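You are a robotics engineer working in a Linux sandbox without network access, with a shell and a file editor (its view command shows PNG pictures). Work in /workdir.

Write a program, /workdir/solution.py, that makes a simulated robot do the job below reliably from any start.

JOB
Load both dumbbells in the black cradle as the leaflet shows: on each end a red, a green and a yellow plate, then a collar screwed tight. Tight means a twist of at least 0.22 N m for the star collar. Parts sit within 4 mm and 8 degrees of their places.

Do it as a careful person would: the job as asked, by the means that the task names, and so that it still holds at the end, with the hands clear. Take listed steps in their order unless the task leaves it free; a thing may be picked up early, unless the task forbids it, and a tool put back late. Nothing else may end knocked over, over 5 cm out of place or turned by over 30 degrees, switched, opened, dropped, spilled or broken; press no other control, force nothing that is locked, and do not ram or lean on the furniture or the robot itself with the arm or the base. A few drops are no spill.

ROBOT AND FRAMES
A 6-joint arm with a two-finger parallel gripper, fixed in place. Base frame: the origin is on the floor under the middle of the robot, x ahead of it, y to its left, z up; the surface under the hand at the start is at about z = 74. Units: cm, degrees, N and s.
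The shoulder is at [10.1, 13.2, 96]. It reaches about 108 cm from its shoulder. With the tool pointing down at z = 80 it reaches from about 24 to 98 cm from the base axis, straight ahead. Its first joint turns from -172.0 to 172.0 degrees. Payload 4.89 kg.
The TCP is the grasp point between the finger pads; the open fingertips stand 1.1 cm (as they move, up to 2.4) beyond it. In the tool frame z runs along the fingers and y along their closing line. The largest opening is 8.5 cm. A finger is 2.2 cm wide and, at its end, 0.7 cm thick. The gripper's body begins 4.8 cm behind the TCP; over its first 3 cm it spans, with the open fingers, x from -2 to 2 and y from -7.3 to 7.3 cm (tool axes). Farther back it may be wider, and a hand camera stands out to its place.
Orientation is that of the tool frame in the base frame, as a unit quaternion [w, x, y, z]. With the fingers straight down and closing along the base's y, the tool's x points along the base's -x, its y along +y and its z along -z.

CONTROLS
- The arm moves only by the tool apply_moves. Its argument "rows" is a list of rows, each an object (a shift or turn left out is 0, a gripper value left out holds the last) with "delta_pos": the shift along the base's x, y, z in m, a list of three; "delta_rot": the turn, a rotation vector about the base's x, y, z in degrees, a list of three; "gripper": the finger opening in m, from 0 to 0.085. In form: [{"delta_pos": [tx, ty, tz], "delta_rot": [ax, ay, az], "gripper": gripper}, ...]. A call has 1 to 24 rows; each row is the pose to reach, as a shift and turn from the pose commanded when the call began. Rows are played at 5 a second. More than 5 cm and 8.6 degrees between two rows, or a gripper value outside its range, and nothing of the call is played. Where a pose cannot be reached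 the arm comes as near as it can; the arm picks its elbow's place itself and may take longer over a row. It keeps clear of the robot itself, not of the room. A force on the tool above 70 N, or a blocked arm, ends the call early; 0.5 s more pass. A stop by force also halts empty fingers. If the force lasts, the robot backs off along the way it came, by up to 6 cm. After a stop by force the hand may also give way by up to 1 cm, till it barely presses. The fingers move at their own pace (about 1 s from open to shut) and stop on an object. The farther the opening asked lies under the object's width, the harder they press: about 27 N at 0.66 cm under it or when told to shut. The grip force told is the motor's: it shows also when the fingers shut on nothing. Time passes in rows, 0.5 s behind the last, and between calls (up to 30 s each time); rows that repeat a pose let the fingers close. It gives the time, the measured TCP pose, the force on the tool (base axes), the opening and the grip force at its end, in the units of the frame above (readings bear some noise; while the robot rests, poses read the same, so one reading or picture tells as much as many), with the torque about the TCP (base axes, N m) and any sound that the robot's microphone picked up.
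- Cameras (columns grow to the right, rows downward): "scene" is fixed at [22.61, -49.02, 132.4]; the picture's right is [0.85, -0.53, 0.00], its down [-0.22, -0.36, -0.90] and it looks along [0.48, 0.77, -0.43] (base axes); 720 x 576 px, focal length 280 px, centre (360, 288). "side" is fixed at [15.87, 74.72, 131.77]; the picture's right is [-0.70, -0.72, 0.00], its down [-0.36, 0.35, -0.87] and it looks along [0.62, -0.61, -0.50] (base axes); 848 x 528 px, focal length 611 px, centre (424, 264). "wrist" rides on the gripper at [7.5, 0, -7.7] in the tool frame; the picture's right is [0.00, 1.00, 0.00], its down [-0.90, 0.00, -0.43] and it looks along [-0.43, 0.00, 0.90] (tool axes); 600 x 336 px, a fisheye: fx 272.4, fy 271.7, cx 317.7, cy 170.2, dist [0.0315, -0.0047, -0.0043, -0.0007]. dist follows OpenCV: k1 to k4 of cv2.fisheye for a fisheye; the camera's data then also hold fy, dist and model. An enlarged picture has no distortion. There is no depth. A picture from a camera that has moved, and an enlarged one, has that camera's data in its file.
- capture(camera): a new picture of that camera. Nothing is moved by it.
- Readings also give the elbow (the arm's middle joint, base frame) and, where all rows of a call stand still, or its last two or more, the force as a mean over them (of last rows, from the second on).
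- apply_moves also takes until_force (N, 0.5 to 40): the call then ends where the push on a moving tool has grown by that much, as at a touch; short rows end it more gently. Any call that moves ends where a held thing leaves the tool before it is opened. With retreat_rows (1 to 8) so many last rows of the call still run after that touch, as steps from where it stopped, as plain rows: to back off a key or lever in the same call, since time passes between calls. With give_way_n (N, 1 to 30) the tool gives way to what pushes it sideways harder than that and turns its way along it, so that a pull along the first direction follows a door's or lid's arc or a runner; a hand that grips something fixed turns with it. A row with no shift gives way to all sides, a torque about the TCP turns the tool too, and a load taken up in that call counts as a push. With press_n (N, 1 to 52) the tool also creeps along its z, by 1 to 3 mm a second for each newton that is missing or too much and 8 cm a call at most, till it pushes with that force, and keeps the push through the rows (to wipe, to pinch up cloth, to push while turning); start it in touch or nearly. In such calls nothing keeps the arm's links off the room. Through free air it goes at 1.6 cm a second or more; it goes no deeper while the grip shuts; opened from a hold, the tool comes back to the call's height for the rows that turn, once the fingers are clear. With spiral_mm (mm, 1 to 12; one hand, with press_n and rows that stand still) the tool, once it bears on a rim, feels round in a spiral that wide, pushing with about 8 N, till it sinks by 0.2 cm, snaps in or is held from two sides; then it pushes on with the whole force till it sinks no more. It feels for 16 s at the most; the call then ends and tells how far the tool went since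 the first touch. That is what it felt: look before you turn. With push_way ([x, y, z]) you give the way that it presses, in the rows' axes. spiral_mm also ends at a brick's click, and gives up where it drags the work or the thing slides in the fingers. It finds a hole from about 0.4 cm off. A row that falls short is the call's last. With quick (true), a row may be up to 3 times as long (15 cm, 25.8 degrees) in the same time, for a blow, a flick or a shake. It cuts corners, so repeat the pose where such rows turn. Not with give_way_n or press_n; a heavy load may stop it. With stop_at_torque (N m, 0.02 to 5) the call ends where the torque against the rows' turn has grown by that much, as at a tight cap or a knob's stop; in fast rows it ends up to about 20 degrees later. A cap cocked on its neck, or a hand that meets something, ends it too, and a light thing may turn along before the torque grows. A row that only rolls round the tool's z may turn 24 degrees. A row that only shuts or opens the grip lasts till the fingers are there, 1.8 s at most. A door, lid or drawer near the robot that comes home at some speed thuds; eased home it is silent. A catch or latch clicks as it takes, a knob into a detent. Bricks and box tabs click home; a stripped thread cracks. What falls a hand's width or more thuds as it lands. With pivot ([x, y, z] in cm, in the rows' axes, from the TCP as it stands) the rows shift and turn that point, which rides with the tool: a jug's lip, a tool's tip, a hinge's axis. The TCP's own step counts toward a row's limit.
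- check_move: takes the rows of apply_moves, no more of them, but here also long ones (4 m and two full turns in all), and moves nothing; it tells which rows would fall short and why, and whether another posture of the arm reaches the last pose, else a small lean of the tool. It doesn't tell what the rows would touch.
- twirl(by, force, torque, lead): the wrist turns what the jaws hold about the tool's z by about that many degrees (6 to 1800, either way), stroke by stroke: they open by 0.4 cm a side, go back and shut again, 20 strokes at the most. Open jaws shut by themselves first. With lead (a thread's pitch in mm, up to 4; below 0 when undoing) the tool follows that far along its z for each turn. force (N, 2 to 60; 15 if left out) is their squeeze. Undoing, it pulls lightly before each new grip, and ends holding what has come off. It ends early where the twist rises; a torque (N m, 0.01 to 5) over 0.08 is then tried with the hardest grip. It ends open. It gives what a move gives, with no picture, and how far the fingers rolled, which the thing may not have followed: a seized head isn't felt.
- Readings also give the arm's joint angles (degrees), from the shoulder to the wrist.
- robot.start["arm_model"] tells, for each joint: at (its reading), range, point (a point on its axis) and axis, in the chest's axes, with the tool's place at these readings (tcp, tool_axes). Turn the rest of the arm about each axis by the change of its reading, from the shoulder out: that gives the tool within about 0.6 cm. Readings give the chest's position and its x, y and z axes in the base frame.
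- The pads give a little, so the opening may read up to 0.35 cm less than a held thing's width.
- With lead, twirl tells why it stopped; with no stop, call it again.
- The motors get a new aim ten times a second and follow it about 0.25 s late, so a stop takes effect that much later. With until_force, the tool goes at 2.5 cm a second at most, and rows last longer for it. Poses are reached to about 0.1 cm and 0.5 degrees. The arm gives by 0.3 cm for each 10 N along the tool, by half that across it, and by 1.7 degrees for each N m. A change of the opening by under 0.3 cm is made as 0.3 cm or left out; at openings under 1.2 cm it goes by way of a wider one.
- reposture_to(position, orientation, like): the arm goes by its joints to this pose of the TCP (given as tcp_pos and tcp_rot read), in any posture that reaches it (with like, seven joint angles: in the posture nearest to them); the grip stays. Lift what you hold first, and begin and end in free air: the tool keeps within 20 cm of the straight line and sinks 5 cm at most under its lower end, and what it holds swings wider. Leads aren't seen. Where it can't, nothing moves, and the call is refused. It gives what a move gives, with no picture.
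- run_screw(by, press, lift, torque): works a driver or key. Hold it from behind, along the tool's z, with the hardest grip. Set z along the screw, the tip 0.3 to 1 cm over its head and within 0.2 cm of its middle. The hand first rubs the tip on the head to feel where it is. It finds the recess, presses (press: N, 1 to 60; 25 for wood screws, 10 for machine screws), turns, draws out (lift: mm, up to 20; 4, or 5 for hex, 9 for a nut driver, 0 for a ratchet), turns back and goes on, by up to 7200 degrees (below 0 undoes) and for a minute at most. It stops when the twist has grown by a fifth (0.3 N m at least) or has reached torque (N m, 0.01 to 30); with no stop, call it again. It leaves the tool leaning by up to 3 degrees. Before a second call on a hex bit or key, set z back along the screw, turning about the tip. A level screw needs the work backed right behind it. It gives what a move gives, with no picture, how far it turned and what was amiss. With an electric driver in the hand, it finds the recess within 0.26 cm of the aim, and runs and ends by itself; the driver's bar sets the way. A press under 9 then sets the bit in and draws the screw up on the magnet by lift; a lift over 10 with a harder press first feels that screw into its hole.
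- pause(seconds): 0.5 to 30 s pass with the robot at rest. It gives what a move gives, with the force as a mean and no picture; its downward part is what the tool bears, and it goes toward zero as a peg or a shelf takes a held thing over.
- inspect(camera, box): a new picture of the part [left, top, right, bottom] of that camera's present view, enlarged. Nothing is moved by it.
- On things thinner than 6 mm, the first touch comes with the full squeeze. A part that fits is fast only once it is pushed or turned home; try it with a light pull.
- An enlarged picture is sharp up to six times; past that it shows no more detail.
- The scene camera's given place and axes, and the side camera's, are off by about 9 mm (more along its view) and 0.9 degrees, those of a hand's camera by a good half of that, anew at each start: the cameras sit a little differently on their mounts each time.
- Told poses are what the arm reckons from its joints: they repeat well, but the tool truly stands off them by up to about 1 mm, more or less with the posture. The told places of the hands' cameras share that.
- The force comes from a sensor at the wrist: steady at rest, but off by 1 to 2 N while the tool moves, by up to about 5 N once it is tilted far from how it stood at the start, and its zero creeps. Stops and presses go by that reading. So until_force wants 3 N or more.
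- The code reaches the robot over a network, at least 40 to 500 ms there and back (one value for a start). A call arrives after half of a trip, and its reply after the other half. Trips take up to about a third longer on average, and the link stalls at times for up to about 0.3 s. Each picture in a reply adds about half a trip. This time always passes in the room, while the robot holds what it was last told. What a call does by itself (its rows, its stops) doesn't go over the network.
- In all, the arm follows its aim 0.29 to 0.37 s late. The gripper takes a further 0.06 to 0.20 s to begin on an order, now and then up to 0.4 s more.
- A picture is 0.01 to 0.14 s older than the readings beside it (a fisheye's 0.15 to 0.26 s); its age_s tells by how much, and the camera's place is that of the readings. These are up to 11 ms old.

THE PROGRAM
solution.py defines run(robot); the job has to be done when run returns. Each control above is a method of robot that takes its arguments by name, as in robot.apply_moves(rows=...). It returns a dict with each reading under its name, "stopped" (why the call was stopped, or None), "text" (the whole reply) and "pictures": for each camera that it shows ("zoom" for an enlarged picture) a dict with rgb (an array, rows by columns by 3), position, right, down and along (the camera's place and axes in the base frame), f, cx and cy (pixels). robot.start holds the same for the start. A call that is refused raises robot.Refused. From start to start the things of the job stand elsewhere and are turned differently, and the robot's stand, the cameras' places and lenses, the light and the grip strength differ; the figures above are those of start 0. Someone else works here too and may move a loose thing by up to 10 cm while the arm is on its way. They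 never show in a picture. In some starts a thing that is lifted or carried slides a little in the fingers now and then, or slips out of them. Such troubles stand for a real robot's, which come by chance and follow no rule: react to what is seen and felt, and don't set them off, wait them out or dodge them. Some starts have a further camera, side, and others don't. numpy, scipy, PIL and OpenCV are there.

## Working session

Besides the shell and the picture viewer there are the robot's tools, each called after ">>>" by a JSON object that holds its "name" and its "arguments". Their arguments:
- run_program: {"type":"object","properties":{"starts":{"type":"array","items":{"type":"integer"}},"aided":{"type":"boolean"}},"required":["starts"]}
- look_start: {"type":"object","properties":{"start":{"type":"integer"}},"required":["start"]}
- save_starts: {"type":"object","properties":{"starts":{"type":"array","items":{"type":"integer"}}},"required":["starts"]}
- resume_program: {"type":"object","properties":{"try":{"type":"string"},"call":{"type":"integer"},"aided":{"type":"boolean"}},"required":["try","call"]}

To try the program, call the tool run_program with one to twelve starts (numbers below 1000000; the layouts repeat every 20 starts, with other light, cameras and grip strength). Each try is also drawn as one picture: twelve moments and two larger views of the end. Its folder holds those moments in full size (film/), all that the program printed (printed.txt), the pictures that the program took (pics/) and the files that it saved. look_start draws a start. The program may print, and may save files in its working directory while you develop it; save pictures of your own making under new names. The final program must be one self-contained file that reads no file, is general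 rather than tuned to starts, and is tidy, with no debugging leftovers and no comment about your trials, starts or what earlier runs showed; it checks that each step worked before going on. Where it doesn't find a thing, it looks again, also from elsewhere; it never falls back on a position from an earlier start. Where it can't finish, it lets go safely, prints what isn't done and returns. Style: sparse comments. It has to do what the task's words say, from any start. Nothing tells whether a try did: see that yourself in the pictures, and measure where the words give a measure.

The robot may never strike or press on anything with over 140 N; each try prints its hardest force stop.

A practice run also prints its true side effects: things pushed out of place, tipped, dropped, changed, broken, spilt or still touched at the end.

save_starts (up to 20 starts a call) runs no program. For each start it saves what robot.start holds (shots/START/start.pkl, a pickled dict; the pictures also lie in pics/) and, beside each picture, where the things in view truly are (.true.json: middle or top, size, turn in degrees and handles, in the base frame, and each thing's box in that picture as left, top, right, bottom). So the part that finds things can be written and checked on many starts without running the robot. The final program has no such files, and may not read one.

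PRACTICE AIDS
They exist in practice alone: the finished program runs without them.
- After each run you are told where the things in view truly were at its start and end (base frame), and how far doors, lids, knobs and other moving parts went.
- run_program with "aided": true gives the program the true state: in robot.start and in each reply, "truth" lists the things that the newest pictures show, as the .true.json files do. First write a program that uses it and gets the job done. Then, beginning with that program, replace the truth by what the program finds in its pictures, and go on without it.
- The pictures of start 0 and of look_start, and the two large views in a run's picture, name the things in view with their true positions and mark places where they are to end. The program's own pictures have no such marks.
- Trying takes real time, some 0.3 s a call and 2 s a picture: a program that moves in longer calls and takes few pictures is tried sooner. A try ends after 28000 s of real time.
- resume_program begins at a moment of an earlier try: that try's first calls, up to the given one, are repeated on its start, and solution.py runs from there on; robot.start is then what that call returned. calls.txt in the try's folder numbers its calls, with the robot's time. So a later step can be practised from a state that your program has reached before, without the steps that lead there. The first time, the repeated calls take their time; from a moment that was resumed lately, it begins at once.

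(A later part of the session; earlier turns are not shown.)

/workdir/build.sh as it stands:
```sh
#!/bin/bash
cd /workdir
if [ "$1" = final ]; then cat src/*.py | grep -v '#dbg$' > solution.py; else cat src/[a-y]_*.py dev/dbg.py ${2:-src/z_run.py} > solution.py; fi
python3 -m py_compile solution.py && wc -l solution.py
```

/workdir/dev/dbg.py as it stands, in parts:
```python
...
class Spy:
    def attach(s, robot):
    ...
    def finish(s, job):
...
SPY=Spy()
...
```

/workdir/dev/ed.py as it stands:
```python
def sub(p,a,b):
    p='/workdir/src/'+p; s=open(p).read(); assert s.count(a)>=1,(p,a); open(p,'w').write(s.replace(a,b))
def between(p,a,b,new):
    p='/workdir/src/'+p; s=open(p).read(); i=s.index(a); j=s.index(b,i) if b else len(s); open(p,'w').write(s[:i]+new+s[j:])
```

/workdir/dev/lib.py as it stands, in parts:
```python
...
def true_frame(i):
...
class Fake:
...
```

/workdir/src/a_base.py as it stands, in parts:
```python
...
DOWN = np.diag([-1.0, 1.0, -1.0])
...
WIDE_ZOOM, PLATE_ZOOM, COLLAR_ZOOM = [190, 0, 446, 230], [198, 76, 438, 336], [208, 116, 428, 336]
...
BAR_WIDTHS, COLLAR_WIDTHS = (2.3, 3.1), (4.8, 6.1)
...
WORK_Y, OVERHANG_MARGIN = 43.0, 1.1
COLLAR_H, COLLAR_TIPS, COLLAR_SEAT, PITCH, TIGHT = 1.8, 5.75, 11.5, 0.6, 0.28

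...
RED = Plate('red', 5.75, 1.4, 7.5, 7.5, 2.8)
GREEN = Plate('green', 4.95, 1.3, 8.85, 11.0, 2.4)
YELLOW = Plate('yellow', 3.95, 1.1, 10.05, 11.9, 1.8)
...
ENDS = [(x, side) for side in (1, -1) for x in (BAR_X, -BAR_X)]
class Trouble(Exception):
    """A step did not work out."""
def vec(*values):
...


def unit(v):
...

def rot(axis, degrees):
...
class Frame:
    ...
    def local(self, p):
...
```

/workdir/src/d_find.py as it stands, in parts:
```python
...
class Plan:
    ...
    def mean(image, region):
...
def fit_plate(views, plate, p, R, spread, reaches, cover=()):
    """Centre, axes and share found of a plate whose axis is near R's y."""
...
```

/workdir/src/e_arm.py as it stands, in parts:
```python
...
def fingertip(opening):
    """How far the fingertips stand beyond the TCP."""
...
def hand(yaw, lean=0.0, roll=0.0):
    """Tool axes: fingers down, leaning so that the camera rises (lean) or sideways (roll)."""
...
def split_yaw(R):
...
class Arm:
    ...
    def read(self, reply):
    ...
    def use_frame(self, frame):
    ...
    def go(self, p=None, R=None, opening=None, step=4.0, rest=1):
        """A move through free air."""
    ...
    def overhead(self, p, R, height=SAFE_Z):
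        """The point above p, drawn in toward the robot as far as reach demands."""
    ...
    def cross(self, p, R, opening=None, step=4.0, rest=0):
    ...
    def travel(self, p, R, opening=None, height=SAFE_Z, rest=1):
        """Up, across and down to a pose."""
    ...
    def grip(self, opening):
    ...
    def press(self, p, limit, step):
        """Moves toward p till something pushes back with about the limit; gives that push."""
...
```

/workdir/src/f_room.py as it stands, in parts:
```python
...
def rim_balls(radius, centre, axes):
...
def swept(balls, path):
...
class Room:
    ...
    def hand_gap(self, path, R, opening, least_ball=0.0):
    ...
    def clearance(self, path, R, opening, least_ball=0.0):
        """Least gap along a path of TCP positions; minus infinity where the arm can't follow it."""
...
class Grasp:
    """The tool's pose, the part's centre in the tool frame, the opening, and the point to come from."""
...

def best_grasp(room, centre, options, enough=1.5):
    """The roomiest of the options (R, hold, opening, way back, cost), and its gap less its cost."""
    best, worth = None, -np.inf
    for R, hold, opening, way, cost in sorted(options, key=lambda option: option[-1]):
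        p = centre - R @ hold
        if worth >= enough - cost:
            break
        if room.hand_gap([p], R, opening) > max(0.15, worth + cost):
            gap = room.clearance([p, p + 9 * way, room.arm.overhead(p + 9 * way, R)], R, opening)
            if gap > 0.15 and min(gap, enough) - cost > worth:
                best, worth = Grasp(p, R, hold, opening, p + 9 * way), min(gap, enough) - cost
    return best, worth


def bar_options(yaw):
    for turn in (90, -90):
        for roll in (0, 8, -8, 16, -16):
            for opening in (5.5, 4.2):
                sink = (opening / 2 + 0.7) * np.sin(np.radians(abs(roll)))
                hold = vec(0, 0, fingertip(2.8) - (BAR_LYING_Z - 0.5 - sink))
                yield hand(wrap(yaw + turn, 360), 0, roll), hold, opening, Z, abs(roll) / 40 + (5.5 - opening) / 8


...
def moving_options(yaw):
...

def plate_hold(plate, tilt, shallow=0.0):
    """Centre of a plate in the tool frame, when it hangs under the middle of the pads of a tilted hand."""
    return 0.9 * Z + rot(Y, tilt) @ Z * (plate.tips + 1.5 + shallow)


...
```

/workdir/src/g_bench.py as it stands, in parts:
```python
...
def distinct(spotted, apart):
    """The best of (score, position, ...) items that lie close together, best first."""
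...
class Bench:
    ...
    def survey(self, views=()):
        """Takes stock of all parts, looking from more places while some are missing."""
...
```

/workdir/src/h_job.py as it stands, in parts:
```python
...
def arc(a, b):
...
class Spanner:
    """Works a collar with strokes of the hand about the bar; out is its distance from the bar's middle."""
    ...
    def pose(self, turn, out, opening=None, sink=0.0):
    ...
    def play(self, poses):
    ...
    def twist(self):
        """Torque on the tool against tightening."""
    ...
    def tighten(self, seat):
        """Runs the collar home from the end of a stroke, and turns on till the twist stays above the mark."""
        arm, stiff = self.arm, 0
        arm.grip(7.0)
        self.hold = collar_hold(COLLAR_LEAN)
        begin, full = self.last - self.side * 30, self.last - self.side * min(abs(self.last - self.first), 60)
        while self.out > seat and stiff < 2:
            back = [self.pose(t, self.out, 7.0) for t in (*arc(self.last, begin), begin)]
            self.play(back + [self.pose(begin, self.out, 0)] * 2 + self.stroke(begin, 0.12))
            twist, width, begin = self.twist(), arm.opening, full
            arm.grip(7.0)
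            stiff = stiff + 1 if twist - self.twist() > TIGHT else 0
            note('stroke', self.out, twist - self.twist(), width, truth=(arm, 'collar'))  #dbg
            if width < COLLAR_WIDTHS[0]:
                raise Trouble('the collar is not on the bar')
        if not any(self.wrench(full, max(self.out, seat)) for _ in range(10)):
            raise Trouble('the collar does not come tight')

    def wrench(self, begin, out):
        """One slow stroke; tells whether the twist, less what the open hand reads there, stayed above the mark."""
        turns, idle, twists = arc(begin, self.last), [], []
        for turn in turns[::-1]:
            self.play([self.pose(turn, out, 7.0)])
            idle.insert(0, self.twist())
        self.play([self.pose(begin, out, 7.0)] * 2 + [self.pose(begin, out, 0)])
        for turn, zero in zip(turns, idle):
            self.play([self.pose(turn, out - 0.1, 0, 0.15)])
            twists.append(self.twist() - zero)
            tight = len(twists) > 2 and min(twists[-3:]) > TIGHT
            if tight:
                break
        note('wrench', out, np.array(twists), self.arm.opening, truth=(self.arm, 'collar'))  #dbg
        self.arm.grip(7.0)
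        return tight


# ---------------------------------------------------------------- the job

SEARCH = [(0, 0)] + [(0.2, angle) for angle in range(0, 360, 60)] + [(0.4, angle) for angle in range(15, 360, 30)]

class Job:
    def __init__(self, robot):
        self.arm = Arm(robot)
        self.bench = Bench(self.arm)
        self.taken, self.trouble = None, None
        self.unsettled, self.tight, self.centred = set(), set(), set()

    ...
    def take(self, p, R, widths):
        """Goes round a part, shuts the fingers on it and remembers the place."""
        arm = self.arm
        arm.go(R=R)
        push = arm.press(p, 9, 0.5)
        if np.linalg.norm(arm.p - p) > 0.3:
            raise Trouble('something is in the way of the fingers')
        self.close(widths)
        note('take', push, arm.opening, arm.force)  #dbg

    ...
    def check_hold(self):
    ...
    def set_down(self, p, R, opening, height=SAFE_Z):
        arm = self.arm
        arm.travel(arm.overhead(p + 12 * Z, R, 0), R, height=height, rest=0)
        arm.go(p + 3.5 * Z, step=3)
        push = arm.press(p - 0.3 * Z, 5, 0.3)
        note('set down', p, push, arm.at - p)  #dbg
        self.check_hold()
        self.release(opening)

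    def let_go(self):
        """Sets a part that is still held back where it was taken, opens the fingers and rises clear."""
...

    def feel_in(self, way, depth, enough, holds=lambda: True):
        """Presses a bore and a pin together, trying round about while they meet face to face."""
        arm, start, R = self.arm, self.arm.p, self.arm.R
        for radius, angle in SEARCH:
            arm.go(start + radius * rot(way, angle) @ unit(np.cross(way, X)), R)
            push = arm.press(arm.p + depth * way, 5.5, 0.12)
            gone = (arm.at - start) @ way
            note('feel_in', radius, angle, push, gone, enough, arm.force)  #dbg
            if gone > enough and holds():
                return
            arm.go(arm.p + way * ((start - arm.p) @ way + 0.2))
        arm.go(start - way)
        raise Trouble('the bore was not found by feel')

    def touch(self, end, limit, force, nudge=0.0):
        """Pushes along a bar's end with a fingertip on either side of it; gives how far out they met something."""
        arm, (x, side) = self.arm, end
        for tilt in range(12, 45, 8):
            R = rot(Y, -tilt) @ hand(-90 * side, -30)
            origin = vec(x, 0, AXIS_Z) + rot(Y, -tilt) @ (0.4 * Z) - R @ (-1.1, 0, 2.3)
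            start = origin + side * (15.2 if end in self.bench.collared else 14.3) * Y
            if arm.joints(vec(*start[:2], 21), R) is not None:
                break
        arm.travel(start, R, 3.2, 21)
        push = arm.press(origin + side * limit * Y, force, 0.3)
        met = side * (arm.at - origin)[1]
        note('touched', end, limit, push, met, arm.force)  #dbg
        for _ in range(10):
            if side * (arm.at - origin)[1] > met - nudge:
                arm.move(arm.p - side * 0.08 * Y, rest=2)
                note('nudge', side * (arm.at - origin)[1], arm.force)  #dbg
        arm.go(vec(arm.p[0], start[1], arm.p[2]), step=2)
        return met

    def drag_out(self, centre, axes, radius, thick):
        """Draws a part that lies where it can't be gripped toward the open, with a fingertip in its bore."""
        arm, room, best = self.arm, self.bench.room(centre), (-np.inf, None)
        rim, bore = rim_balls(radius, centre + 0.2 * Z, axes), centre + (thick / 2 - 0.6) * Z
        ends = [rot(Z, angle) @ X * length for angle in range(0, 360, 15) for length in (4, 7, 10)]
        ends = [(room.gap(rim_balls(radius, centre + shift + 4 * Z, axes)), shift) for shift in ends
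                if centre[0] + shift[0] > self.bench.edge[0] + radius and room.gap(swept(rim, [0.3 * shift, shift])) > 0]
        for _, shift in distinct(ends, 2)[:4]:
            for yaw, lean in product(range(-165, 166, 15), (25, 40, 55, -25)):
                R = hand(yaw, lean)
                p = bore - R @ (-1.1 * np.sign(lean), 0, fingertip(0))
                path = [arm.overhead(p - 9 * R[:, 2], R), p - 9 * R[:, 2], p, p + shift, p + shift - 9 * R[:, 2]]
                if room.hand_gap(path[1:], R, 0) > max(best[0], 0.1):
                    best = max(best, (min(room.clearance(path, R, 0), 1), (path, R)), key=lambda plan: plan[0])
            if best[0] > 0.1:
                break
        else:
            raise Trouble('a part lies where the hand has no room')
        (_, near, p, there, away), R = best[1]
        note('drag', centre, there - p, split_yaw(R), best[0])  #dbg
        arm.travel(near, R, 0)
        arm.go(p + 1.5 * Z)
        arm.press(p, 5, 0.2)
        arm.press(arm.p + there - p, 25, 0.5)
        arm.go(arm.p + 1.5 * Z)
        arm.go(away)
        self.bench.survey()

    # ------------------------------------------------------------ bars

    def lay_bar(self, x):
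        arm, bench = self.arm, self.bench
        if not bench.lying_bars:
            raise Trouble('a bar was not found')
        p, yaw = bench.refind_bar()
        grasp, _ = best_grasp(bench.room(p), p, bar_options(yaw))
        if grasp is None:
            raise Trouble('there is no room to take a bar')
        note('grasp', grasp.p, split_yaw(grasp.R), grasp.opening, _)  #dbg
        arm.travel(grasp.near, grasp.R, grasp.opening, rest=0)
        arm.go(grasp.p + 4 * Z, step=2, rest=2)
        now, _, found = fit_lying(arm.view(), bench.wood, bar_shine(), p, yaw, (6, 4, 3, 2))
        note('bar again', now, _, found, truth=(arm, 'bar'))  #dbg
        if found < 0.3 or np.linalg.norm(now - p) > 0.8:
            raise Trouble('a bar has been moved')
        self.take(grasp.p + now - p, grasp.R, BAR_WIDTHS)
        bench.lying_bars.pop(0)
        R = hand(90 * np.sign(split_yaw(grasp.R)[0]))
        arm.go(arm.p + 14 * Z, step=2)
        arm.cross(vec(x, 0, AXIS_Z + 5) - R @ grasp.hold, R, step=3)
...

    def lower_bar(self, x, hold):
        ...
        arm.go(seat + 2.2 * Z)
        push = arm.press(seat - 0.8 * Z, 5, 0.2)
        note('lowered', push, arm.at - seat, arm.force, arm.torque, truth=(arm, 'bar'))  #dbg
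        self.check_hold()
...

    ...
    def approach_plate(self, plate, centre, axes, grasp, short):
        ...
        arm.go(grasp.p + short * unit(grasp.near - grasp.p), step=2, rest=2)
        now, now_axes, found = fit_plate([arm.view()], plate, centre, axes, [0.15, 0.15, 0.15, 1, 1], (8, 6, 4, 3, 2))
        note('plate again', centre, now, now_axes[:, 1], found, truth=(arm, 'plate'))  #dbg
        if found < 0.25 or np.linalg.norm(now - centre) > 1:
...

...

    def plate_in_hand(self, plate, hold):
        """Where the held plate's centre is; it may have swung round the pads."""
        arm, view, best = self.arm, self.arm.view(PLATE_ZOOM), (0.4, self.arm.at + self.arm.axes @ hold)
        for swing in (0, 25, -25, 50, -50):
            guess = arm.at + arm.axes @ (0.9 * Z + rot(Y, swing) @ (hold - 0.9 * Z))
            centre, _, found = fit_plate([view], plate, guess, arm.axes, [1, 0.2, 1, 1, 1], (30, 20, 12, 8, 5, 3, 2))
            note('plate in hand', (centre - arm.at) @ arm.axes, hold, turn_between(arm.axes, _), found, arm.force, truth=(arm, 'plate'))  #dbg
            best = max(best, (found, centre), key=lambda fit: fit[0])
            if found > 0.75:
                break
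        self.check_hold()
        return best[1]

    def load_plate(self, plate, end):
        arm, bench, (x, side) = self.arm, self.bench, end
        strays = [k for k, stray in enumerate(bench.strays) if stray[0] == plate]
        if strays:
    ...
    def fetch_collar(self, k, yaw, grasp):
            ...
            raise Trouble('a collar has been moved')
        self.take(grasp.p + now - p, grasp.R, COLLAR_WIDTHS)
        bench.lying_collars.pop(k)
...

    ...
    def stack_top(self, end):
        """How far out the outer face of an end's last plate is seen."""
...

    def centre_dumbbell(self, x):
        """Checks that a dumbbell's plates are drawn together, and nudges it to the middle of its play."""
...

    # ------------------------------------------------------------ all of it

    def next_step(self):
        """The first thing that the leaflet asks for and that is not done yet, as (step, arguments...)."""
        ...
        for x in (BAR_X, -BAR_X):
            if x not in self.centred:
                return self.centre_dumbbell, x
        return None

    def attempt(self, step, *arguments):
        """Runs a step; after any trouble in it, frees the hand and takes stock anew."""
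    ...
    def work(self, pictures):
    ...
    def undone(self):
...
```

```bash
cd /workdir && grep -v "shot\|cradled\|racks\| stack" runs/018_start7/log.txt | sed -n '1,50p' | cut -c1-230; cat dev/t29.py | head -40
```

```text
  12   20.6 calibrated [78.98 -7.92 74.08] 0.15 [-0.20 -0.51 -0.91 0.06 -0.14 0.43] 0.98
  22   34.3 calibrated [78.98 -7.92 74.08] 0.10 [-0.21 -0.52 -0.92 0.04 -0.13 0.47] 0.98
  22   34.3 edge, leaflet (-24.15 0.00) ([23.00 -9.75 0.00] 4.00)
  26   40.5 stock ((0.95 [-13.75 -27.75 2.10] -2.00) (0.94 [-13.50 22.00 2.10] -22.00)) ((0.82 [-19.57 -4.18 0.90] -30.09) (0.78 [-5.48 -23.21 0.90] -3.07) (0.58 [5.18 12.92 0.90] -16.17) (0.50 [14.45 13.99 0.90] -4.77))
  26   40.5 STEP bring_out_collar (2)
  28   51.0 collar ((0.81 [-5.54 -23.39 0.90] -4.38) (0.59 [14.54 13.94 0.90] -5.36) (0.58 [5.30 12.80 0.90] -18.54))
  28   51.0 TROUBLE a part lies where the hand has no room
  42   74.0 stock ((0.94 [-13.75 -28.50 2.10] -2.00) (0.94 [-13.50 22.00 2.10] -22.00)) ((0.83 [-19.57 -4.21 0.90] 30.10) (0.79 [-5.49 -23.19 0.90] -3.13) (0.60 [5.16 12.86 0.90] -17.02) (0.46 [14.43 13.99 0.90] -3.44))
  42   74.0 STEP bring_out_collar (3)
  44   83.6 collar ((0.79 [5.37 12.93 0.90] -16.25) (0.49 [14.53 13.92 0.90] -3.70))
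  44   83.6 grasp [14.60 13.77 2.45] (116.30 [0.00 -0.26 0.00]) [0.00 0.00 9.00] 7.00
  48   92.8 collar again [14.53 13.92 0.90] [14.53 14.37 0.90] -0.01 0.62 T bench [5.34 12.81 0.82] tool [-1.85 8.67 5.92] yaw 163.0 tilt 0
  51   99.2 take -0.12 5.19 [0.38 1.34 0.53]
  57  113.8 set down [-15.91 37.85 2.45] 4.91 [0.01 0.03 -0.06]
  59  117.4 STEP bring_out_collar (2)
  62  124.0 collar ((0.81 [-5.51 -23.30 0.90] -4.03) (0.60 [5.28 12.84 0.90] -17.56))
  62  124.0 TROUBLE a part lies where the hand has no room
  76  147.4 stock ((0.94 [-13.50 21.75 2.10] -22.00) (0.94 [-13.75 -27.75 2.10] -2.00)) ((0.82 [-19.55 -4.20 0.90] -29.95) (0.79 [-5.51 -23.19 0.90] -2.75) (0.57 [5.19 12.84 0.90] -18.85) (0.54 [-15.95 37.71 0.90] -1.49))
  76  147.4 STEP bring_out_collar (2)
  78  156.7 collar ((0.80 [-5.53 -23.35 0.90] -3.75) (0.59 [5.26 12.86 0.90] -17.59))
  78  156.7 TROUBLE a part lies where the hand has no room
  92  180.1 stock ((0.94 [-13.75 -28.25 2.10] -2.00) (0.93 [-13.50 22.00 2.10] -22.00)) ((0.82 [-19.57 -4.22 0.90] 30.37) (0.79 [-5.50 -23.21 0.90] -3.69) (0.59 [-15.94 37.68 0.90] 0.64) (0.58 [5.19 12.89 0.90] -18.59))
  92  180.1 STEP bring_out_collar (3)
  94  190.1 collar ((0.81 [-5.56 -23.27 0.90] -4.31) (0.57 [5.31 13.03 0.90] -14.62))
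  94  190.1 drag [5.31 13.03 0.90] [-9.66 2.59 0.00] (-165.00 [0.00 0.70 -0.00]) 0.20
 115  236.0 stock ((0.94 [-13.75 -27.50 2.10] -2.00) (0.94 [-13.50 21.75 2.10] -22.00)) ((0.83 [-19.56 -4.22 0.90] -29.66) (0.79 [-5.48 -23.20 0.90] -3.87) (0.79 [-3.46 15.47 0.90] -6.17) (0.56 [-16.02 37.64 0.90] -2.37))
 115  236.0 STEP lay_bar (7.00)
 117  247.3 bar [-13.69 -27.70 2.10] -2.65 0.94
 117  247.3 grasp [-13.69 -27.70 2.85] (87.35 [0.00 0.00 0.00]) 5.50 1.50
 121  255.6 bar again [-13.87 -27.48 2.10] -2.28 0.58 T bench [-13.83 -27.76 2.02] tool [0.03 0.07 4.82] yaw 88.0 tilt 90
 124  262.0 take 0.10 2.77 [1.83 0.66 0.72]
 133  279.5 lowered 4.62 [0.06 -0.01 0.11] [4.27 -0.42 -2.02] [-0.09 -0.01 0.16] T bench [7.01 -0.29 10.42] tool [0.28 0.05 0.94] yaw -179.0 tilt 90
 138  289.1 STEP lay_bar (-7.00)
 140  292.3 bar [-13.33 22.13 2.10] -22.19 0.94
 140  292.3 grasp [-13.33 22.13 2.85] (67.81 [0.00 0.00 0.00]) 5.50 1.50
 144  300.5 bar again [-13.40 22.37 2.10] -22.04 0.67 T bench [-13.35 22.14 2.02] tool [-0.08 0.05 4.83] yaw 159.0 tilt 90
 147  307.2 take -0.19 2.77 [1.00 0.51 0.35]
 153  319.9 lowered 3.99 [0.05 0.00 0.05] [1.90 2.71 -2.55] [-0.05 0.02 0.01] T bench [-6.99 -0.27 10.42] tool [0.27 0.03 0.88] yaw 61.0 tilt 90
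 158  329.1 STEP load_plate (red (7.00 1))
 158  329.1 plate plan [7.50 19.50 6.35] (0.50 12)
 160  332.0 racked [7.50 19.50 6.35] [7.56 19.49 6.35] [0.00 -0.00 0.26] 0.75
 164  340.0 take 0.12 1.40 [-0.01 0.89 0.79]
 168  345.8 plate in hand [0.89 0.02 4.96] [0.89 0.00 5.11] [0.29 -0.00 -0.14] 0.93 [0.03 0.36 -7.05] T bench [6.94 15.21 10.42] tool [0.98 -0.08 5.15] yaw 83.0 tilt 90
 173  355.5 feel_in 0 0 0.66 1.79 1.45 [0.31 1.62 -5.89]
 174  360.8 home 7.68 7.25 [0.26 9.30 -5.22] T bench [6.93 7.21 10.42] tool [1.01 -0.07 5.11] yaw 83.0 tilt 91
 177  366.2 STEP load_plate (red (-7.00 1))
 177  366.2 plate plan [7.50 37.50 6.35] (0.50 12)
 179  369.4 racked [7.50 37.50 6.35] [7.53 37.15 6.35] [0.19 -0.00 0.25] 0.57
 183  377.6 take -0.07 1.40 [-0.49 0.31 0.38]
 187  385.1 plate in hand [0.86 0.02 4.98] [0.89 0.00 5.11] [-0.13 -0.00 -0.14] 0.90 [0.36 0.59 -7.08] T bench [-7.06 15.13 10.42] tool [0.97 -0.12 5.14] yaw -121.0 tilt 90
exec(open('/workdir/dev/lib.py').read())
ims=[]
for run,ns in [('017_start4',(41,42,43,44)),('017_start16',(43,44,45,46))]:
    ss=[shot(run,n) for n in ns]; vs=[s['view'] for s in ss]; F=ss[0]['F']
    racked=[(pl,p,s) for v,side in((vs[0],-1),(vs[3],1)) for pl in PLATES for s,p in spot_plates(v,pl,side)]
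    print(run,[(a.colour[0],float(p[1]),round(float(s),2)) for a,p,s in racked])
    racked=[r for r in racked if r[2]>0.5]
    allp=[plate_part(k,24)+p for k,p,_ in racked]+cradle_parts()+[box((RACK_X, side * 30.5, 1.5), (8, 26.6, 3)) for side in (-1, 1)]
    for pl in PLATES:
        known=[plate_part(pl,24)+p for k,p,_ in racked if k==pl]
        if len(known)==4: continue
        for s,place in distinct(spot_strays(vs,pl,known),5)[:3]:
            t0=time.time()
            p,ax=pose_stray(vs,pl,place,known,allp); t1=time.time()-t0
            p2,ax2,f=fit_plate(vs,pl,p,ax,[1,1,1,8,8],(8,5,3,2),known)
            print(pl.colour,'%.2f'%s,place,'->',p,ax[:,1],'->',p2,ax2[:,1],'tilt %.0f found %.2f  %.1fs'%(np.degrees(np.arccos(ax2[2,1])),f,t1))
```

```bash
cd /workdir && grep -h "collar again\|bar again" runs/018_start*/log.txt | cut -c12-170 | sed 's/tool.*//' ; grep -h " bar \[" runs/018_start*/log.txt | cut -c12-
```

```text
 bar again [-13.90 27.54 2.10] 11.03 0.49 T bench [-13.85 27.40 2.11] 
 bar again [-14.91 -29.79 2.10] 5.15 0.59 T bench [-14.96 -29.90 2.11] 
 collar again [-3.76 38.37 0.90] [-3.66 38.34 0.90] 2.13 0.65
 collar again [-17.47 6.78 0.90] [-17.51 6.83 0.90] 2.12 0.81 T bench [-17.55 6.70 0.91] 
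 collar again [-6.02 -15.03 0.90] [-5.92 -14.91 0.90] 1.26 0.82
 collar again [-17.21 -8.20 0.90] [-17.22 -8.18 0.90] 0.54 0.84 T bench [-17.35 -8.30 0.91] 
 collar again [8.07 -13.08 0.90] [8.16 -12.98 0.90] -1.20 0.57 T bench [8.02 -13.22 0.94] 
 collar again [-5.39 -21.98 0.90] [-5.53 -21.92 0.90] 0.11 0.59 T bench [-11.22 -31.17 0.94] 
 collar again [-1.71 25.86 0.90] [-1.82 25.92 0.90] 2.19 0.53
 bar again [-18.99 -20.44 2.10] -2.19 0.53 T bench [-19.00 -20.55 2.14] 
 bar again [-13.46 25.44 2.10] -7.78 0.51 T bench [-13.39 25.23 2.14] 
 collar again [-9.78 34.89 0.90] [-9.76 34.93 0.90] 1.19 0.69
 collar again [-17.32 3.23 0.90] [-17.40 3.40 0.90] 1.03 0.79 T bench [-17.44 3.24 0.94] 
 collar again [-11.17 -31.14 0.90] [-11.09 -31.04 0.90] -1.18 0.84 T bench [-11.22 -31.17 0.94] 
 collar again [-9.90 -14.02 0.90] [-9.91 -13.82 0.90] 3.53 0.80
 collar again [-5.31 -34.26 0.90] [-5.46 -34.33 0.90] -0.84 0.64
 bar again [-14.38 -27.29 2.10] -5.19 0.60 T bench [-14.30 -27.33 2.01] 
 bar again [-15.77 23.90 2.10] -8.54 0.56 T bench [-15.71 23.77 2.01] 
 collar again [-4.16 35.76 0.90] [-4.13 35.85 0.90] 0.23 0.63
 collar again [-4.51 17.97 0.90] [-4.55 17.92 0.90] 0.88 0.86 T bench [-4.61 17.97 0.81] 
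 collar again [-4.95 -14.03 0.90] [-5.05 -13.95 0.90] -1.69 0.69
 collar again [-16.85 -5.91 0.90] [-16.88 -5.80 0.90] 1.00 0.83 T bench [-16.90 -5.73 0.81] 
 bar again [-11.65 29.80 2.10] 2.83 0.52 T bench [-11.49 29.80 2.20] 
 bar again [-19.25 -27.34 2.10] 0.25 0.54 T bench [-19.09 -27.40 2.20] 
 collar again [-3.01 18.86 0.90] [-3.00 18.80 0.90] -1.59 0.86 T bench [-2.99 18.90 1.00] 
 collar again [-17.47 9.86 0.90] [-17.45 9.92 0.90] -0.38 0.79
 collar again [-7.93 -29.42 0.90] [-7.93 -29.59 0.90] 1.53 0.85
 collar again [-11.29 -13.39 0.90] [-11.20 -13.40 0.90] 2.08 0.64 T bench [-11.29 -13.40 1.00] 
 collar again [-1.71 -15.46 0.90] [-1.78 -15.41 0.90] 1.67 0.61
 collar again [13.36 -11.97 0.90] [13.46 -11.86 0.90] -0.81 0.73 T bench [13.29 -11.84 0.88] 
 collar again [-5.42 12.24 0.90] [-5.50 12.13 0.90] -0.96 0.62
 collar again [11.62 11.33 0.90] [11.65 11.60 0.90] 1.89 0.66 T bench [11.58 11.46 0.88] 
 bar again [-13.73 -25.75 2.10] -1.02 0.53 T bench [-13.70 -25.85 2.08] 
 bar again [-14.18 29.97 2.10] -5.25 0.54 T bench [-14.12 29.85 2.08] 
 collar again [-6.05 21.99 0.90] [-6.09 22.07 0.90] 0.06 0.81
 collar again [-15.93 11.97 0.90] [-15.92 12.04 0.90] 2.06 0.86
 collar again [-16.90 -9.09 0.90] [-17.01 -8.96 0.90] -0.05 0.78 T bench [-17.11 -9.05 0.88] 
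 collar again [-17.82 -0.22 0.90] [-17.84 -0.17 0.90] -0.42 0.87 T bench [-18.01 -0.15 0.88] 
 collar again [14.53 13.92 0.90] [14.53 14.37 0.90] -0.01 0.62 T bench [5.34 12.81 0.82] 
 bar again [-13.87 -27.48 2.10] -2.28 0.58 T bench [-13.83 -27.76 2.02] 
 bar again [-13.40 22.37 2.10] -22.04 0.67 T bench [-13.35 22.14 2.02] 
 collar again [-15.91 37.67 0.90] [-15.94 37.70 0.90] -2.52 0.64
 collar again [-3.55 15.72 0.90] [-3.50 15.62 0.90] 2.85 0.88 T bench [-3.56 15.53 0.82] 
 collar again [-5.55 -23.22 0.90] [-5.56 -23.19 0.90] 1.44 0.84
 collar again [-19.55 -4.18 0.90] [-19.57 -4.13 0.90] -1.02 0.84 T bench [-19.59 -4.25 0.82] 
 collar again [-1.20 11.28 0.90] [-1.31 11.19 0.90] -2.77 0.71 T bench [-1.28 11.17 0.88] 
 collar again [18.05 -11.05 0.90] [18.20 -10.94 0.90] 1.33 0.54 T bench [18.10 -11.06 0.88] 
 bar again [-9.88 -23.15 2.10] -14.47 0.55 T bench [-9.92 -23.42 2.08] 
 bar again [-17.11 26.21 2.10] -4.96 0.56 T bench [-17.06 25.98 2.08] 
 collar again [-9.95 15.08 0.90] [-10.00 15.06 0.90] 3.30 0.76 T bench [-10.17 14.98 0.88] 
 collar again [-17.24 7.25 0.90] [-17.42 7.31 0.90] 0.98 0.81
 collar again [-21.97 -22.56 0.90] [-22.06 -22.61 0.90] 0.43 0.67 T bench [-15.11 -15.02 0.88] 
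 collar again [-14.84 -14.88 0.90] [-14.91 -14.94 0.90] 1.93 0.89 T bench [-15.11 -15.02 0.88] 
 bar [-13.70 27.52 2.10] 10.92 0.95
 bar [-14.77 -29.80 2.10] 4.79 0.98
 bar [-18.89 -20.53 2.10] -2.54 0.89
 bar [-13.34 25.30 2.10] -8.11 0.88
 bar [-14.26 -27.44 2.10] -5.60 0.97
 bar [-15.61 23.72 2.10] -8.77 0.92
 bar [-11.49 29.76 2.10] 2.58 0.91
 bar [-19.03 -27.35 2.10] 0.00 0.89
 bar [-13.52 -25.89 2.10] -1.63 0.93
 bar [-14.03 29.83 2.10] -5.47 0.87
 bar [-13.69 -27.70 2.10] -2.65 0.94
 bar [-13.33 22.13 2.10] -22.19 0.94
 bar [-9.69 -23.36 2.10] -14.97 0.91
 bar [-16.91 26.08 2.10] -5.06 0.91
```

```bash
cd /workdir && cat dev/t27.py | head -40; python3 - <<'EOF'
exec(open('/workdir/dev/lib.py').read())
for i in range(20):
    F,T=true_frame(i)
    C=sorted({tuple(np.round(F.local(t['centre'])[:2],0)) for t in T if 'collar' in t['name']})
    print(i,F.origin[:2],round(F.yaw),[(int(a),int(b)) for a,b in C if a>-2])
EOF
```

```text
exec(open('/workdir/dev/lib.py').read())
def note(*a,**k): pass
for i in range(20):
    t0=time.time()
    job=Job(Fake(i)); F,T=true_frame(i); job.arm.use_frame(F); b=job.bench; arm=job.arm
    b.leaflet=(vec(19,0,0),0); b.edge=(-24,0); b.cradled={7:0,-7:0}
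    room=b.room(finished=True)
    rng=[(s.first,s.last) for s in (Spanner(arm,room,e) for e in ENDS)]
    out=[]
    for plate in (RED,YELLOW):
        ok=[]
        for y in range(-40,41,8):
            spot=vec(-24+OVERHANG_MARGIN,y,plate.thick/2); g=job.plan_pinch(plate,spot,rot(X,90))
            if g:
                top=arm.overhead(g.near,g.R); r=arm.route((vec(-15,y,30),hand(0,-10)),(top,g.R)); r2=arm.route((arm.overhead(g.p,g.R,28),g.R),(arm.overhead(g.p,hand(0,-17),28),hand(0,-17)))
                f1=arm.can_follow([(vec(-15,y,30),hand(0,-10))]+r); f2=arm.can_follow([(arm.overhead(g.p,g.R,28),g.R)]+r2)
                ok.append('%d:y%d/s%d/%.1f/%d%s%d%s'%(y,split_yaw(g.R)[0],round(np.degrees(np.arctan2(g.hold[0],g.hold[2]-0.9))),np.linalg.norm(g.hold-0.9*Z)-plate.tips-1.5,len(r),'' if f1 else '!',len(r2),'' if f2 else '!'))
        out.append(' '.join(ok))
    print(i,F.origin[:2].round(),round(F.yaw),[round(abs(a-c)) for a,c in rng],'\n   R',out[0],'\n   Y',out[1],'%.0fs'%(time.time()-t0),flush=True)
0 [79.  7.] 0 [(13, -9)]
1 [74. -8.] 0 [(3, 13)]
2 [69. -8.] 0 [(12, -11)]
3 [69. -3.] 0 [(7, -12)]
4 [79.  7.] 0 []
5 [74.  2.] 0 []
6 [84.  2.] 0 [(12, 11), (13, -12)]
7 [79. -8.] 0 [(5, 13)]
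8 [79. -8.] 0 []
9 [84.  7.] 0 [(-1, 11), (18, -11)]
10 [ 50.21 -54.42] -45 [(17, 11)]
11 [79. -3.] 0 [(15, -11)]
12 [74.  7.] 0 []
13 [74. -8.] 0 []
14 [69. -3.] 0 [(20, 1)]
15 [79.  2.] 0 []
16 [ 74. -13.] 0 [(10, 12)]
17 [69.  2.] 0 [(8, -13)]
18 [79.  2.] 0 [(4, 12)]
19 [79.  7.] 0 [(11, -13)]
```

```bash
cd /workdir && python3 - <<'EOF'
exec(open('/workdir/dev/ed.py').read())
between('h_job.py','    def drag_out(self','    # ------------------------------------------------------------ bars','''    def plan_drag(self, centre, axes, radius, thick):
        """A fingertip's place in a lying part's bore, and the shift that draws the part toward the open."""
        room, rim = self.bench.room(centre), rim_balls(radius, centre + 0.2 * Z, axes)
        shifts = [rot(Z, angle) @ X * length for angle in range(0, 360, 15) for length in (4, 7, 10)]
        shifts = [(room.gap(rim_balls(radius, centre + shift + 4 * Z, axes)), shift) for shift in shifts
                  if centre[0] + shift[0] > self.bench.edge[0] + radius]
        shifts = [item for item in shifts if room.gap(swept(rim, [0.3 * item[1], item[1]])) > 0]
        for _, shift in distinct(shifts, 2)[:8]:
            grasp, _ = best_grasp(room, centre, bore_options(thick), 1, shift)
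            if grasp:
                return grasp, shift
        raise Trouble('a part lies where the hand has no room')

    def drag_out(self, centre, axes, radius, thick):
        """Draws a part that lies where it can't be gripped toward the open."""
        arm, (grasp, shift) = self.arm, self.plan_drag(centre, axes, radius, thick)
        note('drag', centre, shift, split_yaw(grasp.R))  #dbg
        arm.travel(grasp.near, grasp.R, 0)
        arm.go(grasp.p + 1.5 * Z)
        arm.press(grasp.p, 5, 0.2)
        arm.press(arm.p + shift, 25, 0.5)
        arm.go(arm.p + 1.5 * Z)
        arm.go(grasp.near + shift)
        self.bench.survey()

''')
between('f_room.py','def best_grasp(','def bar_options(','''def best_grasp(room, centre, options, enough=1.5, shift=None):
    """The roomiest of the options (R, hold, opening, way back, cost), and its gap less its cost.

    With a shift, the hand also has to go that way before it leaves."""
    best, worth = None, -np.inf
    for R, hold, opening, way, cost in sorted(options, key=lambda option: option[-1]):
        p = centre - R @ hold
        if worth >= enough - cost:
            break
        if room.hand_gap([p], R, opening) > max(0.15, worth + cost):
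            path = [room.arm.overhead(p + 9 * way, R), p + 9 * way, p]
            gap = room.clearance(path if shift is None else [*path, p + shift, p + shift + 9 * way], R, opening)
            if gap > 0.15 and min(gap, enough) - cost > worth:
                best, worth = Grasp(p, R, hold, opening, p + 9 * way), min(gap, enough) - cost
    return best, worth


''')
sub('f_room.py','def plate_hold(','''def bore_options(thick):
    """Ways to set a corner of the shut fingertips into the bore of a lying part."""
    for yaw, lean in product(np.arange(-170, 171, 10), (25, 32, 40, 48, 55, -25, -35)):
        R = hand(yaw, lean)
        hold = vec(-1.1 * np.sign(lean), 0, fingertip(0)) + (0.6 - thick / 2) * Z @ R
        for way in (-R[:, 2], Z):
            yield R, hold, 0, way, abs(lean - 30) / 300


def plate_hold(''')
EOF
cat > dev/t31.py <<'EOF'
exec(open('/workdir/dev/lib.py').read())
def note(*a,**k): pass
from multiprocessing import Pool
def one(a):
    i,side=a
    job=Job(Fake(i)); F,T=true_frame(i); job.arm.use_frame(F); b=job.bench; arm=job.arm
    b.leaflet=(vec(21,0,0),0); b.edge=(-24,0)
    b.racked=[(pl,vec(7.5,s*y,0.6+pl.radius)) for s in(1,-1) for pl,y in zip((RED,YELLOW,GREEN,YELLOW,RED,GREEN),np.linspace(19.5,41.5,6))]
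    out=[]; t0=time.time()
    for y in (10.5,12,13.2,14):
        row=''
        for x in range(0,18,2):
            p=vec(x,side*y,0.9); b.lying_collars=[p]
            g=sum(best_grasp(b.room(p),p,moving_options(yaw),0.3)[0] is not None for yaw in (0,20,40))
            try:
                gr,sh=job.plan_drag(p,rot(X,90),COLLAR_TIPS/2,COLLAR_H) if g<3 else (None,None); d='d' if g<3 else ' '
            except Trouble: d='X'
            row+=' %d%s'%(g,d)
        out.append('%5.1f'%(side*y)+row)
    return 'layout %d %s  %.0fs\n'%(i,F.origin[:2].round(),time.time()-t0)+'\n'.join(out)
with Pool(6) as P:
    for r in P.map(one,[(i,s) for i in (7,9,2) for s in (1,-1)]): print(r)
EOF
nproc; OMP_NUM_THREADS=1 timeout 550 python3 dev/t31.py
```

```text
2
layout 7 [79. -8.]  61s
 10.5 3  3  3  3  2d 3  3  3  3 
 12.0 3  3  3  2d 2X 3  3  3  3 
 13.2 3  3  1d 0d 0X 1X 3  3  3 
 14.0 3  3  2d 0d 0d 3  3  3  3 
layout 7 [79. -8.]  62s
-10.5 3  3  3  3  2d 3  3  3  3 
-12.0 3  3  3  2d 2X 3  3  3  3 
-13.2 3  3  1d 0d 0X 1X 3  3  3 
-14.0 3  3  2d 0d 0d 3  3  3  3 
layout 9 [84.  7.]  134s
 10.5 3  3  3  3  0d 3  1d 1X 3 
 12.0 3  3  3  2d 2X 3  1X 3  3 
 13.2 3  3  1d 0d 0X 1X 2X 2X 3 
 14.0 3  3  2d 0d 0d 1d 0X 1X 1d
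layout 9 [84.  7.]  94s
-10.5 3  3  3  3  0d 3  3  1X 3 
-12.0 3  3  3  2d 2X 3  3  3  3 
-13.2 3  3  1d 0d 0X 1X 3  2X 3 
-14.0 3  3  2d 0d 0d 3  3  3  2d
layout 2 [69. -8.]  53s
 10.5 3  3  3  3  2d 3  3  3  3 
 12.0 3  3  3  2d 2X 3  3  3  3 
 13.2 3  3  1d 0d 0d 1d 3  3  3 
 14.0 3  3  2d 0d 0d 3  3  3  3 
layout 2 [69. -8.]  54s
-10.5 3  3  3  3  2d 3  3  3  3 
-12.0 3  3  3  2d 2X 3  3  3  3 
-13.2 3  3  1d 0d 0d 1d 3  3  3 
-14.0 3  3  2d 0d 0d 3  3  3  3 
```

```bash
cd /workdir && python3 - <<'EOF'
exec(open('/workdir/dev/ed.py').read())
between('f_room.py','def bore_options(','def plate_hold(','''def bore_options(thick):
    """Ways to set the shut fingertips, by their lower corner, into the bore of a lying part."""
    for yaw, lean, roll in product(range(-165, 166, 15), (25, 40, 55, -25, 12, -12, 0), (0, 12, -12)):
        R = hand(yaw, lean, roll)
        hold = vec(-np.clip(lean / 25, -1.1, 1.1), 0, fingertip(0)) + (0.6 - thick / 2) * Z @ R
        for way in (Z, -R[:, 2])[:1 + (abs(lean) > 20)]:
            yield R, hold, 0, way, (abs(lean - 30) + abs(roll)) / 150


''')
sub('h_job.py','arm.press(grasp.p, 5, 0.2)','arm.press(grasp.p, 8, 0.2)')
EOF
sed -i 's/for i in (7,9,2) for s in (1,-1)/for i,s in ((7,1),(9,1))/; s/for x in range(0,18,2)/for x in range(4,18,2)/; s/Pool(6)/Pool(2)/' dev/t31.py
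OMP_NUM_THREADS=1 timeout 550 python3 dev/t31.py
```

```text
layout 7 [79. -8.]  17s
 10.5 3  3  2d 3  3  3  3 
 12.0 3  2d 2d 3  3  3  3 
 13.2 1d 0d 0d 1d 3  3  3 
 14.0 2d 0d 0d 3  3  3  3 
layout 9 [84.  7.]  92s
 10.5 3  3  0d 3  1d 1d 3 
 12.0 3  2d 2d 3  1d 3  3 
 13.2 1d 0d 0d 1d 2d 2d 3 
 14.0 2d 0d 0d 1d 0X 1d 1d
```

```bash
cd /workdir && python3 - <<'EOF'
exec(open('/workdir/dev/ed.py').read())
between('h_job.py','    def wrench(self','# ---------------------------------------------------------------- the job','''    def wrench(self, begin, out):
        """One slow stroke that bears down, lest the bar roll; tells whether the twist stayed above the mark."""
        arm, turns, idle, twists, sink = self.arm, arc(begin, self.last), [], [], 0.3
        for turn in turns[::-1]:
            self.play([self.pose(turn, out, 7.0)])
            idle.insert(0, (self.twist(), arm.force[2]))
        self.play([self.pose(begin, out, 7.0)] * 2 + [self.pose(begin, out, 0)])
        for turn, (idle_twist, idle_force) in zip(turns, idle):
            self.play([self.pose(turn, out - 0.1, 0, sink)])
            twists.append(self.twist() - idle_twist)
            note('   bear', sink, arm.force[2] - idle_force, twists[-1])  #dbg
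            sink = np.clip(sink + (BEAR - arm.force[2] + idle_force) / 45, 0, 0.8)
        note('wrench', out, np.array(twists), sink, self.arm.opening, truth=(self.arm, 'collar'))  #dbg
        self.play([self.pose(self.last, out, 0)])
        held = arm.opening > COLLAR_WIDTHS[0]
        arm.grip(7.0)
        return held and np.mean(twists[-4:]) > TIGHT


''')
sub('a_base.py','COLLAR_H, COLLAR_TIPS, COLLAR_SEAT, PITCH, TIGHT = 1.8, 5.75, 11.5, 0.6, 0.28','COLLAR_H, COLLAR_TIPS, COLLAR_SEAT, PITCH = 1.8, 5.75, 11.5, 0.6\nTIGHT, BEAR = 0.3, 13.0')
sub('h_job.py','twist - self.twist() > TIGHT else','twist - self.twist() > 0.8 * TIGHT else')
sub('h_job.py',"SEARCH = [(0, 0)] + [(0.2, angle) for angle in range(0, 360, 60)] + [(0.4, angle) for angle in range(15, 360, 30)]","SEARCH = [(0, 0)] + [(0.3, angle) for angle in range(0, 360, 90)] + [(0.6, angle) for angle in range(30, 360, 60)]")
between('h_job.py','    def feel_in(self','    def touch(self','''    def feel_in(self, way, depth, enough, holds=lambda: True):
        """Presses a bore and a pin together: it follows the sideways push of their chamfers, or tries round about."""
        arm, start, R = self.arm, self.arm.p, self.arm.R
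        for radius, angle in SEARCH:
            spot = start + radius * rot(way, angle) @ unit(np.cross(way, X))
            for _ in range(4):
                arm.go(spot, R, rest=2)
                free = arm.force
                arm.press(spot + depth * way, 5.5, 0.12)
                aside = np.cross(way, np.cross(arm.force - free, way))
                note('feel_in', spot - start, (arm.at - start) @ way, enough, arm.force - free)  #dbg
                if (arm.at - start) @ way > enough and holds():
                    return
                arm.go(spot + 0.2 * way, R)
                if np.linalg.norm(aside) < 1:
                    break
                spot = spot + 0.1 * unit(aside)
        arm.go(start - way)
        raise Trouble('the bore was not found by feel')

''')
sub('h_job.py','def touch(self, end, limit, force, nudge=0.0):','def touch(self, end, limit, force):')
between('h_job.py',"        push = arm.press(origin + side * limit * Y, force, 0.3)","        arm.go(vec(arm.p[0], start[1]","""        arm.press(origin + side * limit * Y, force, 0.3)
        met = side * (arm.at - origin)[1]
        note('touched', end, limit, met, arm.force)  #dbg
""")
between('h_job.py','    def centre_dumbbell(self','    # ------------------------------------------------------------ all of it','''    def check_dumbbell(self, x):
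        """Looks whether all plates of a dumbbell are on it and drawn together."""
        length = sum(self.stack_top((x, side)) for side in (1, -1))
        note('length', x, length, self.bench.loaded[x, 1], self.bench.loaded[x, -1])  #dbg
        if length > 2 * COLLAR_SEAT - COLLAR_H + 0.6:
            self.tight -= {(x, 1), (x, -1)}
            raise Trouble('the plates of a dumbbell are not drawn together')
        self.checked.add(x)

''')
sub('h_job.py','self.centred = set(), set(), set()','self.checked = set(), set(), set()')
sub('h_job.py','''            if x not in self.centred:
                return self.centre_dumbbell, x''','''            if x not in self.checked:
                return self.check_dumbbell, x''')
between('h_job.py','    def plate_in_hand(self','    def load_plate(self','''    def plate_in_hand(self, plate, hold):
        """Where the held plate's centre is; only a clear slide or swing in the pads counts."""
        arm, view, expected = self.arm, self.arm.view(PLATE_ZOOM), self.arm.at + self.arm.axes @ hold
        best, off = 0.4, np.zeros(3)
        for swing in (0, 25, -25, 50, -50):
            guess = arm.at + arm.axes @ (0.9 * Z + rot(Y, swing) @ (hold - 0.9 * Z))
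            centre, _, found = fit_plate([view], plate, guess, arm.axes, [1, 0.2, 1, 1, 1], (30, 20, 12, 8, 5, 3, 2))
            note('plate in hand', centre - expected, found, truth=(arm, 'plate'))  #dbg
            if found > best:
                best, off = found, centre - expected
            if found > 0.75:
                break
        self.check_hold()
        return expected + off * (abs(off) > (0.5, 0.3, 0.25))

''')
sub('h_job.py','self.take(grasp.p + now - p, grasp.R, BAR_WIDTHS)','self.take(grasp.p, grasp.R, BAR_WIDTHS)')
sub('h_job.py','self.take(grasp.p + now - p, grasp.R, COLLAR_WIDTHS)','self.take(grasp.p + (now - p) / 2, grasp.R, COLLAR_WIDTHS)')
sub('h_job.py',"""        push = arm.press(p, 9, 0.5)
""","""        arm.press(p, 9, 0.5)
""")
sub('h_job.py',"note('take', push, arm.opening","note('take', arm.opening")
sub('h_job.py',"""        push = arm.press(p - 0.3 * Z, 5, 0.3)
        note('set down', p, push, arm.at - p)""","""        arm.press(p - 0.3 * Z, 5, 0.3)
        note('set down', p, arm.at - p)""")
sub('h_job.py',"""        push = arm.press(seat - 0.8 * Z, 5, 0.2)
        note('lowered', push, ""","""        arm.press(seat - 0.8 * Z, 5, 0.2)
        note('lowered', """)
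sub('h_job.py',"""        now, now_axes, found = fit_plate([arm.view()], plate, centre, axes, [0.15, 0.15, 0.15, 1, 1], (8, 6, 4, 3, 2))
        note('plate again', centre, now, now_axes[:, 1], found""","""        now, _, found = fit_plate([arm.view()], plate, centre, axes, [0.15, 0.15, 0.15, 1, 1], (8, 6, 4, 3, 2))
        note('plate again', centre, now, found""")
EOF
cat > dev/ex12.py <<'EOF'
def undo_test(job,end):
    arm=job.arm; sp=Spanner(arm,job.bench.room(finished=True),end); out=job.stack_top(end)+COLLAR_H/2
    arm.travel(*sp.above,7.0); arm.go(*sp.pose(sp.first,out+2)[:2]); arm.go(*sp.pose(sp.first,out)[:2],step=1)
    s=np.sign(sp.last-sp.first); turns=[sp.last-s*k*1.5 for k in range(0,20)]; idle=[]
    for t in arc(sp.first,turns[-1]): sp.play([sp.pose(t,out,7.0)])
    for t in turns[::-1]:
        sp.play([sp.pose(t,out,7.0)]); idle.insert(0,(sp.twist(),arm.force[2]))
    sp.play([sp.pose(sp.last,out,7.0)]*2+[sp.pose(sp.last,out,0)])
    sink=0.4; tw=[]; ld=[]
    for _ in range(3):
        sp.play([sp.pose(sp.last,out,0,sink)]); sink=np.clip(sink+(18-arm.force[2]+idle[0][1])/45,0,1)
    for t,(z,f) in zip(turns,idle):
        sp.play([sp.pose(t,out,0,sink)]); tw.append(sp.twist()-z); ld.append(arm.force[2]-f)
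    note('UNDO',end,np.array(tw),np.mean(ld))
    sp.play([sp.pose(turns[-1],out,0)]); arm.grip(7.0); arm.go(arm.p+end[1]*2.5*Y,step=1); arm.go(*sp.above,step=2)
def run(robot):
    robot = SPY.attach(robot)
    job = Job(robot)
    try:
        job.work(list(robot.start['pictures'].values()))
        for end in ENDS: undo_test(job,end)
        note('resume test'); job.tight.clear(); job.checked.clear()
        while step:=job.next_step(): job.attempt(*step)
        job.arm.travel(vec(-18, 0, 30), DOWN, 8.5)
    except Trouble as trouble:
        job.let_go()
        print(f'Not done: {job.undone()}; {trouble}.')
    else:
        print('Both dumbbells are loaded and their collars are tight.')
    SPY.finish(job)
EOF
./build.sh dbg dev/ex12.py
```

```text
1917 solution.py
```

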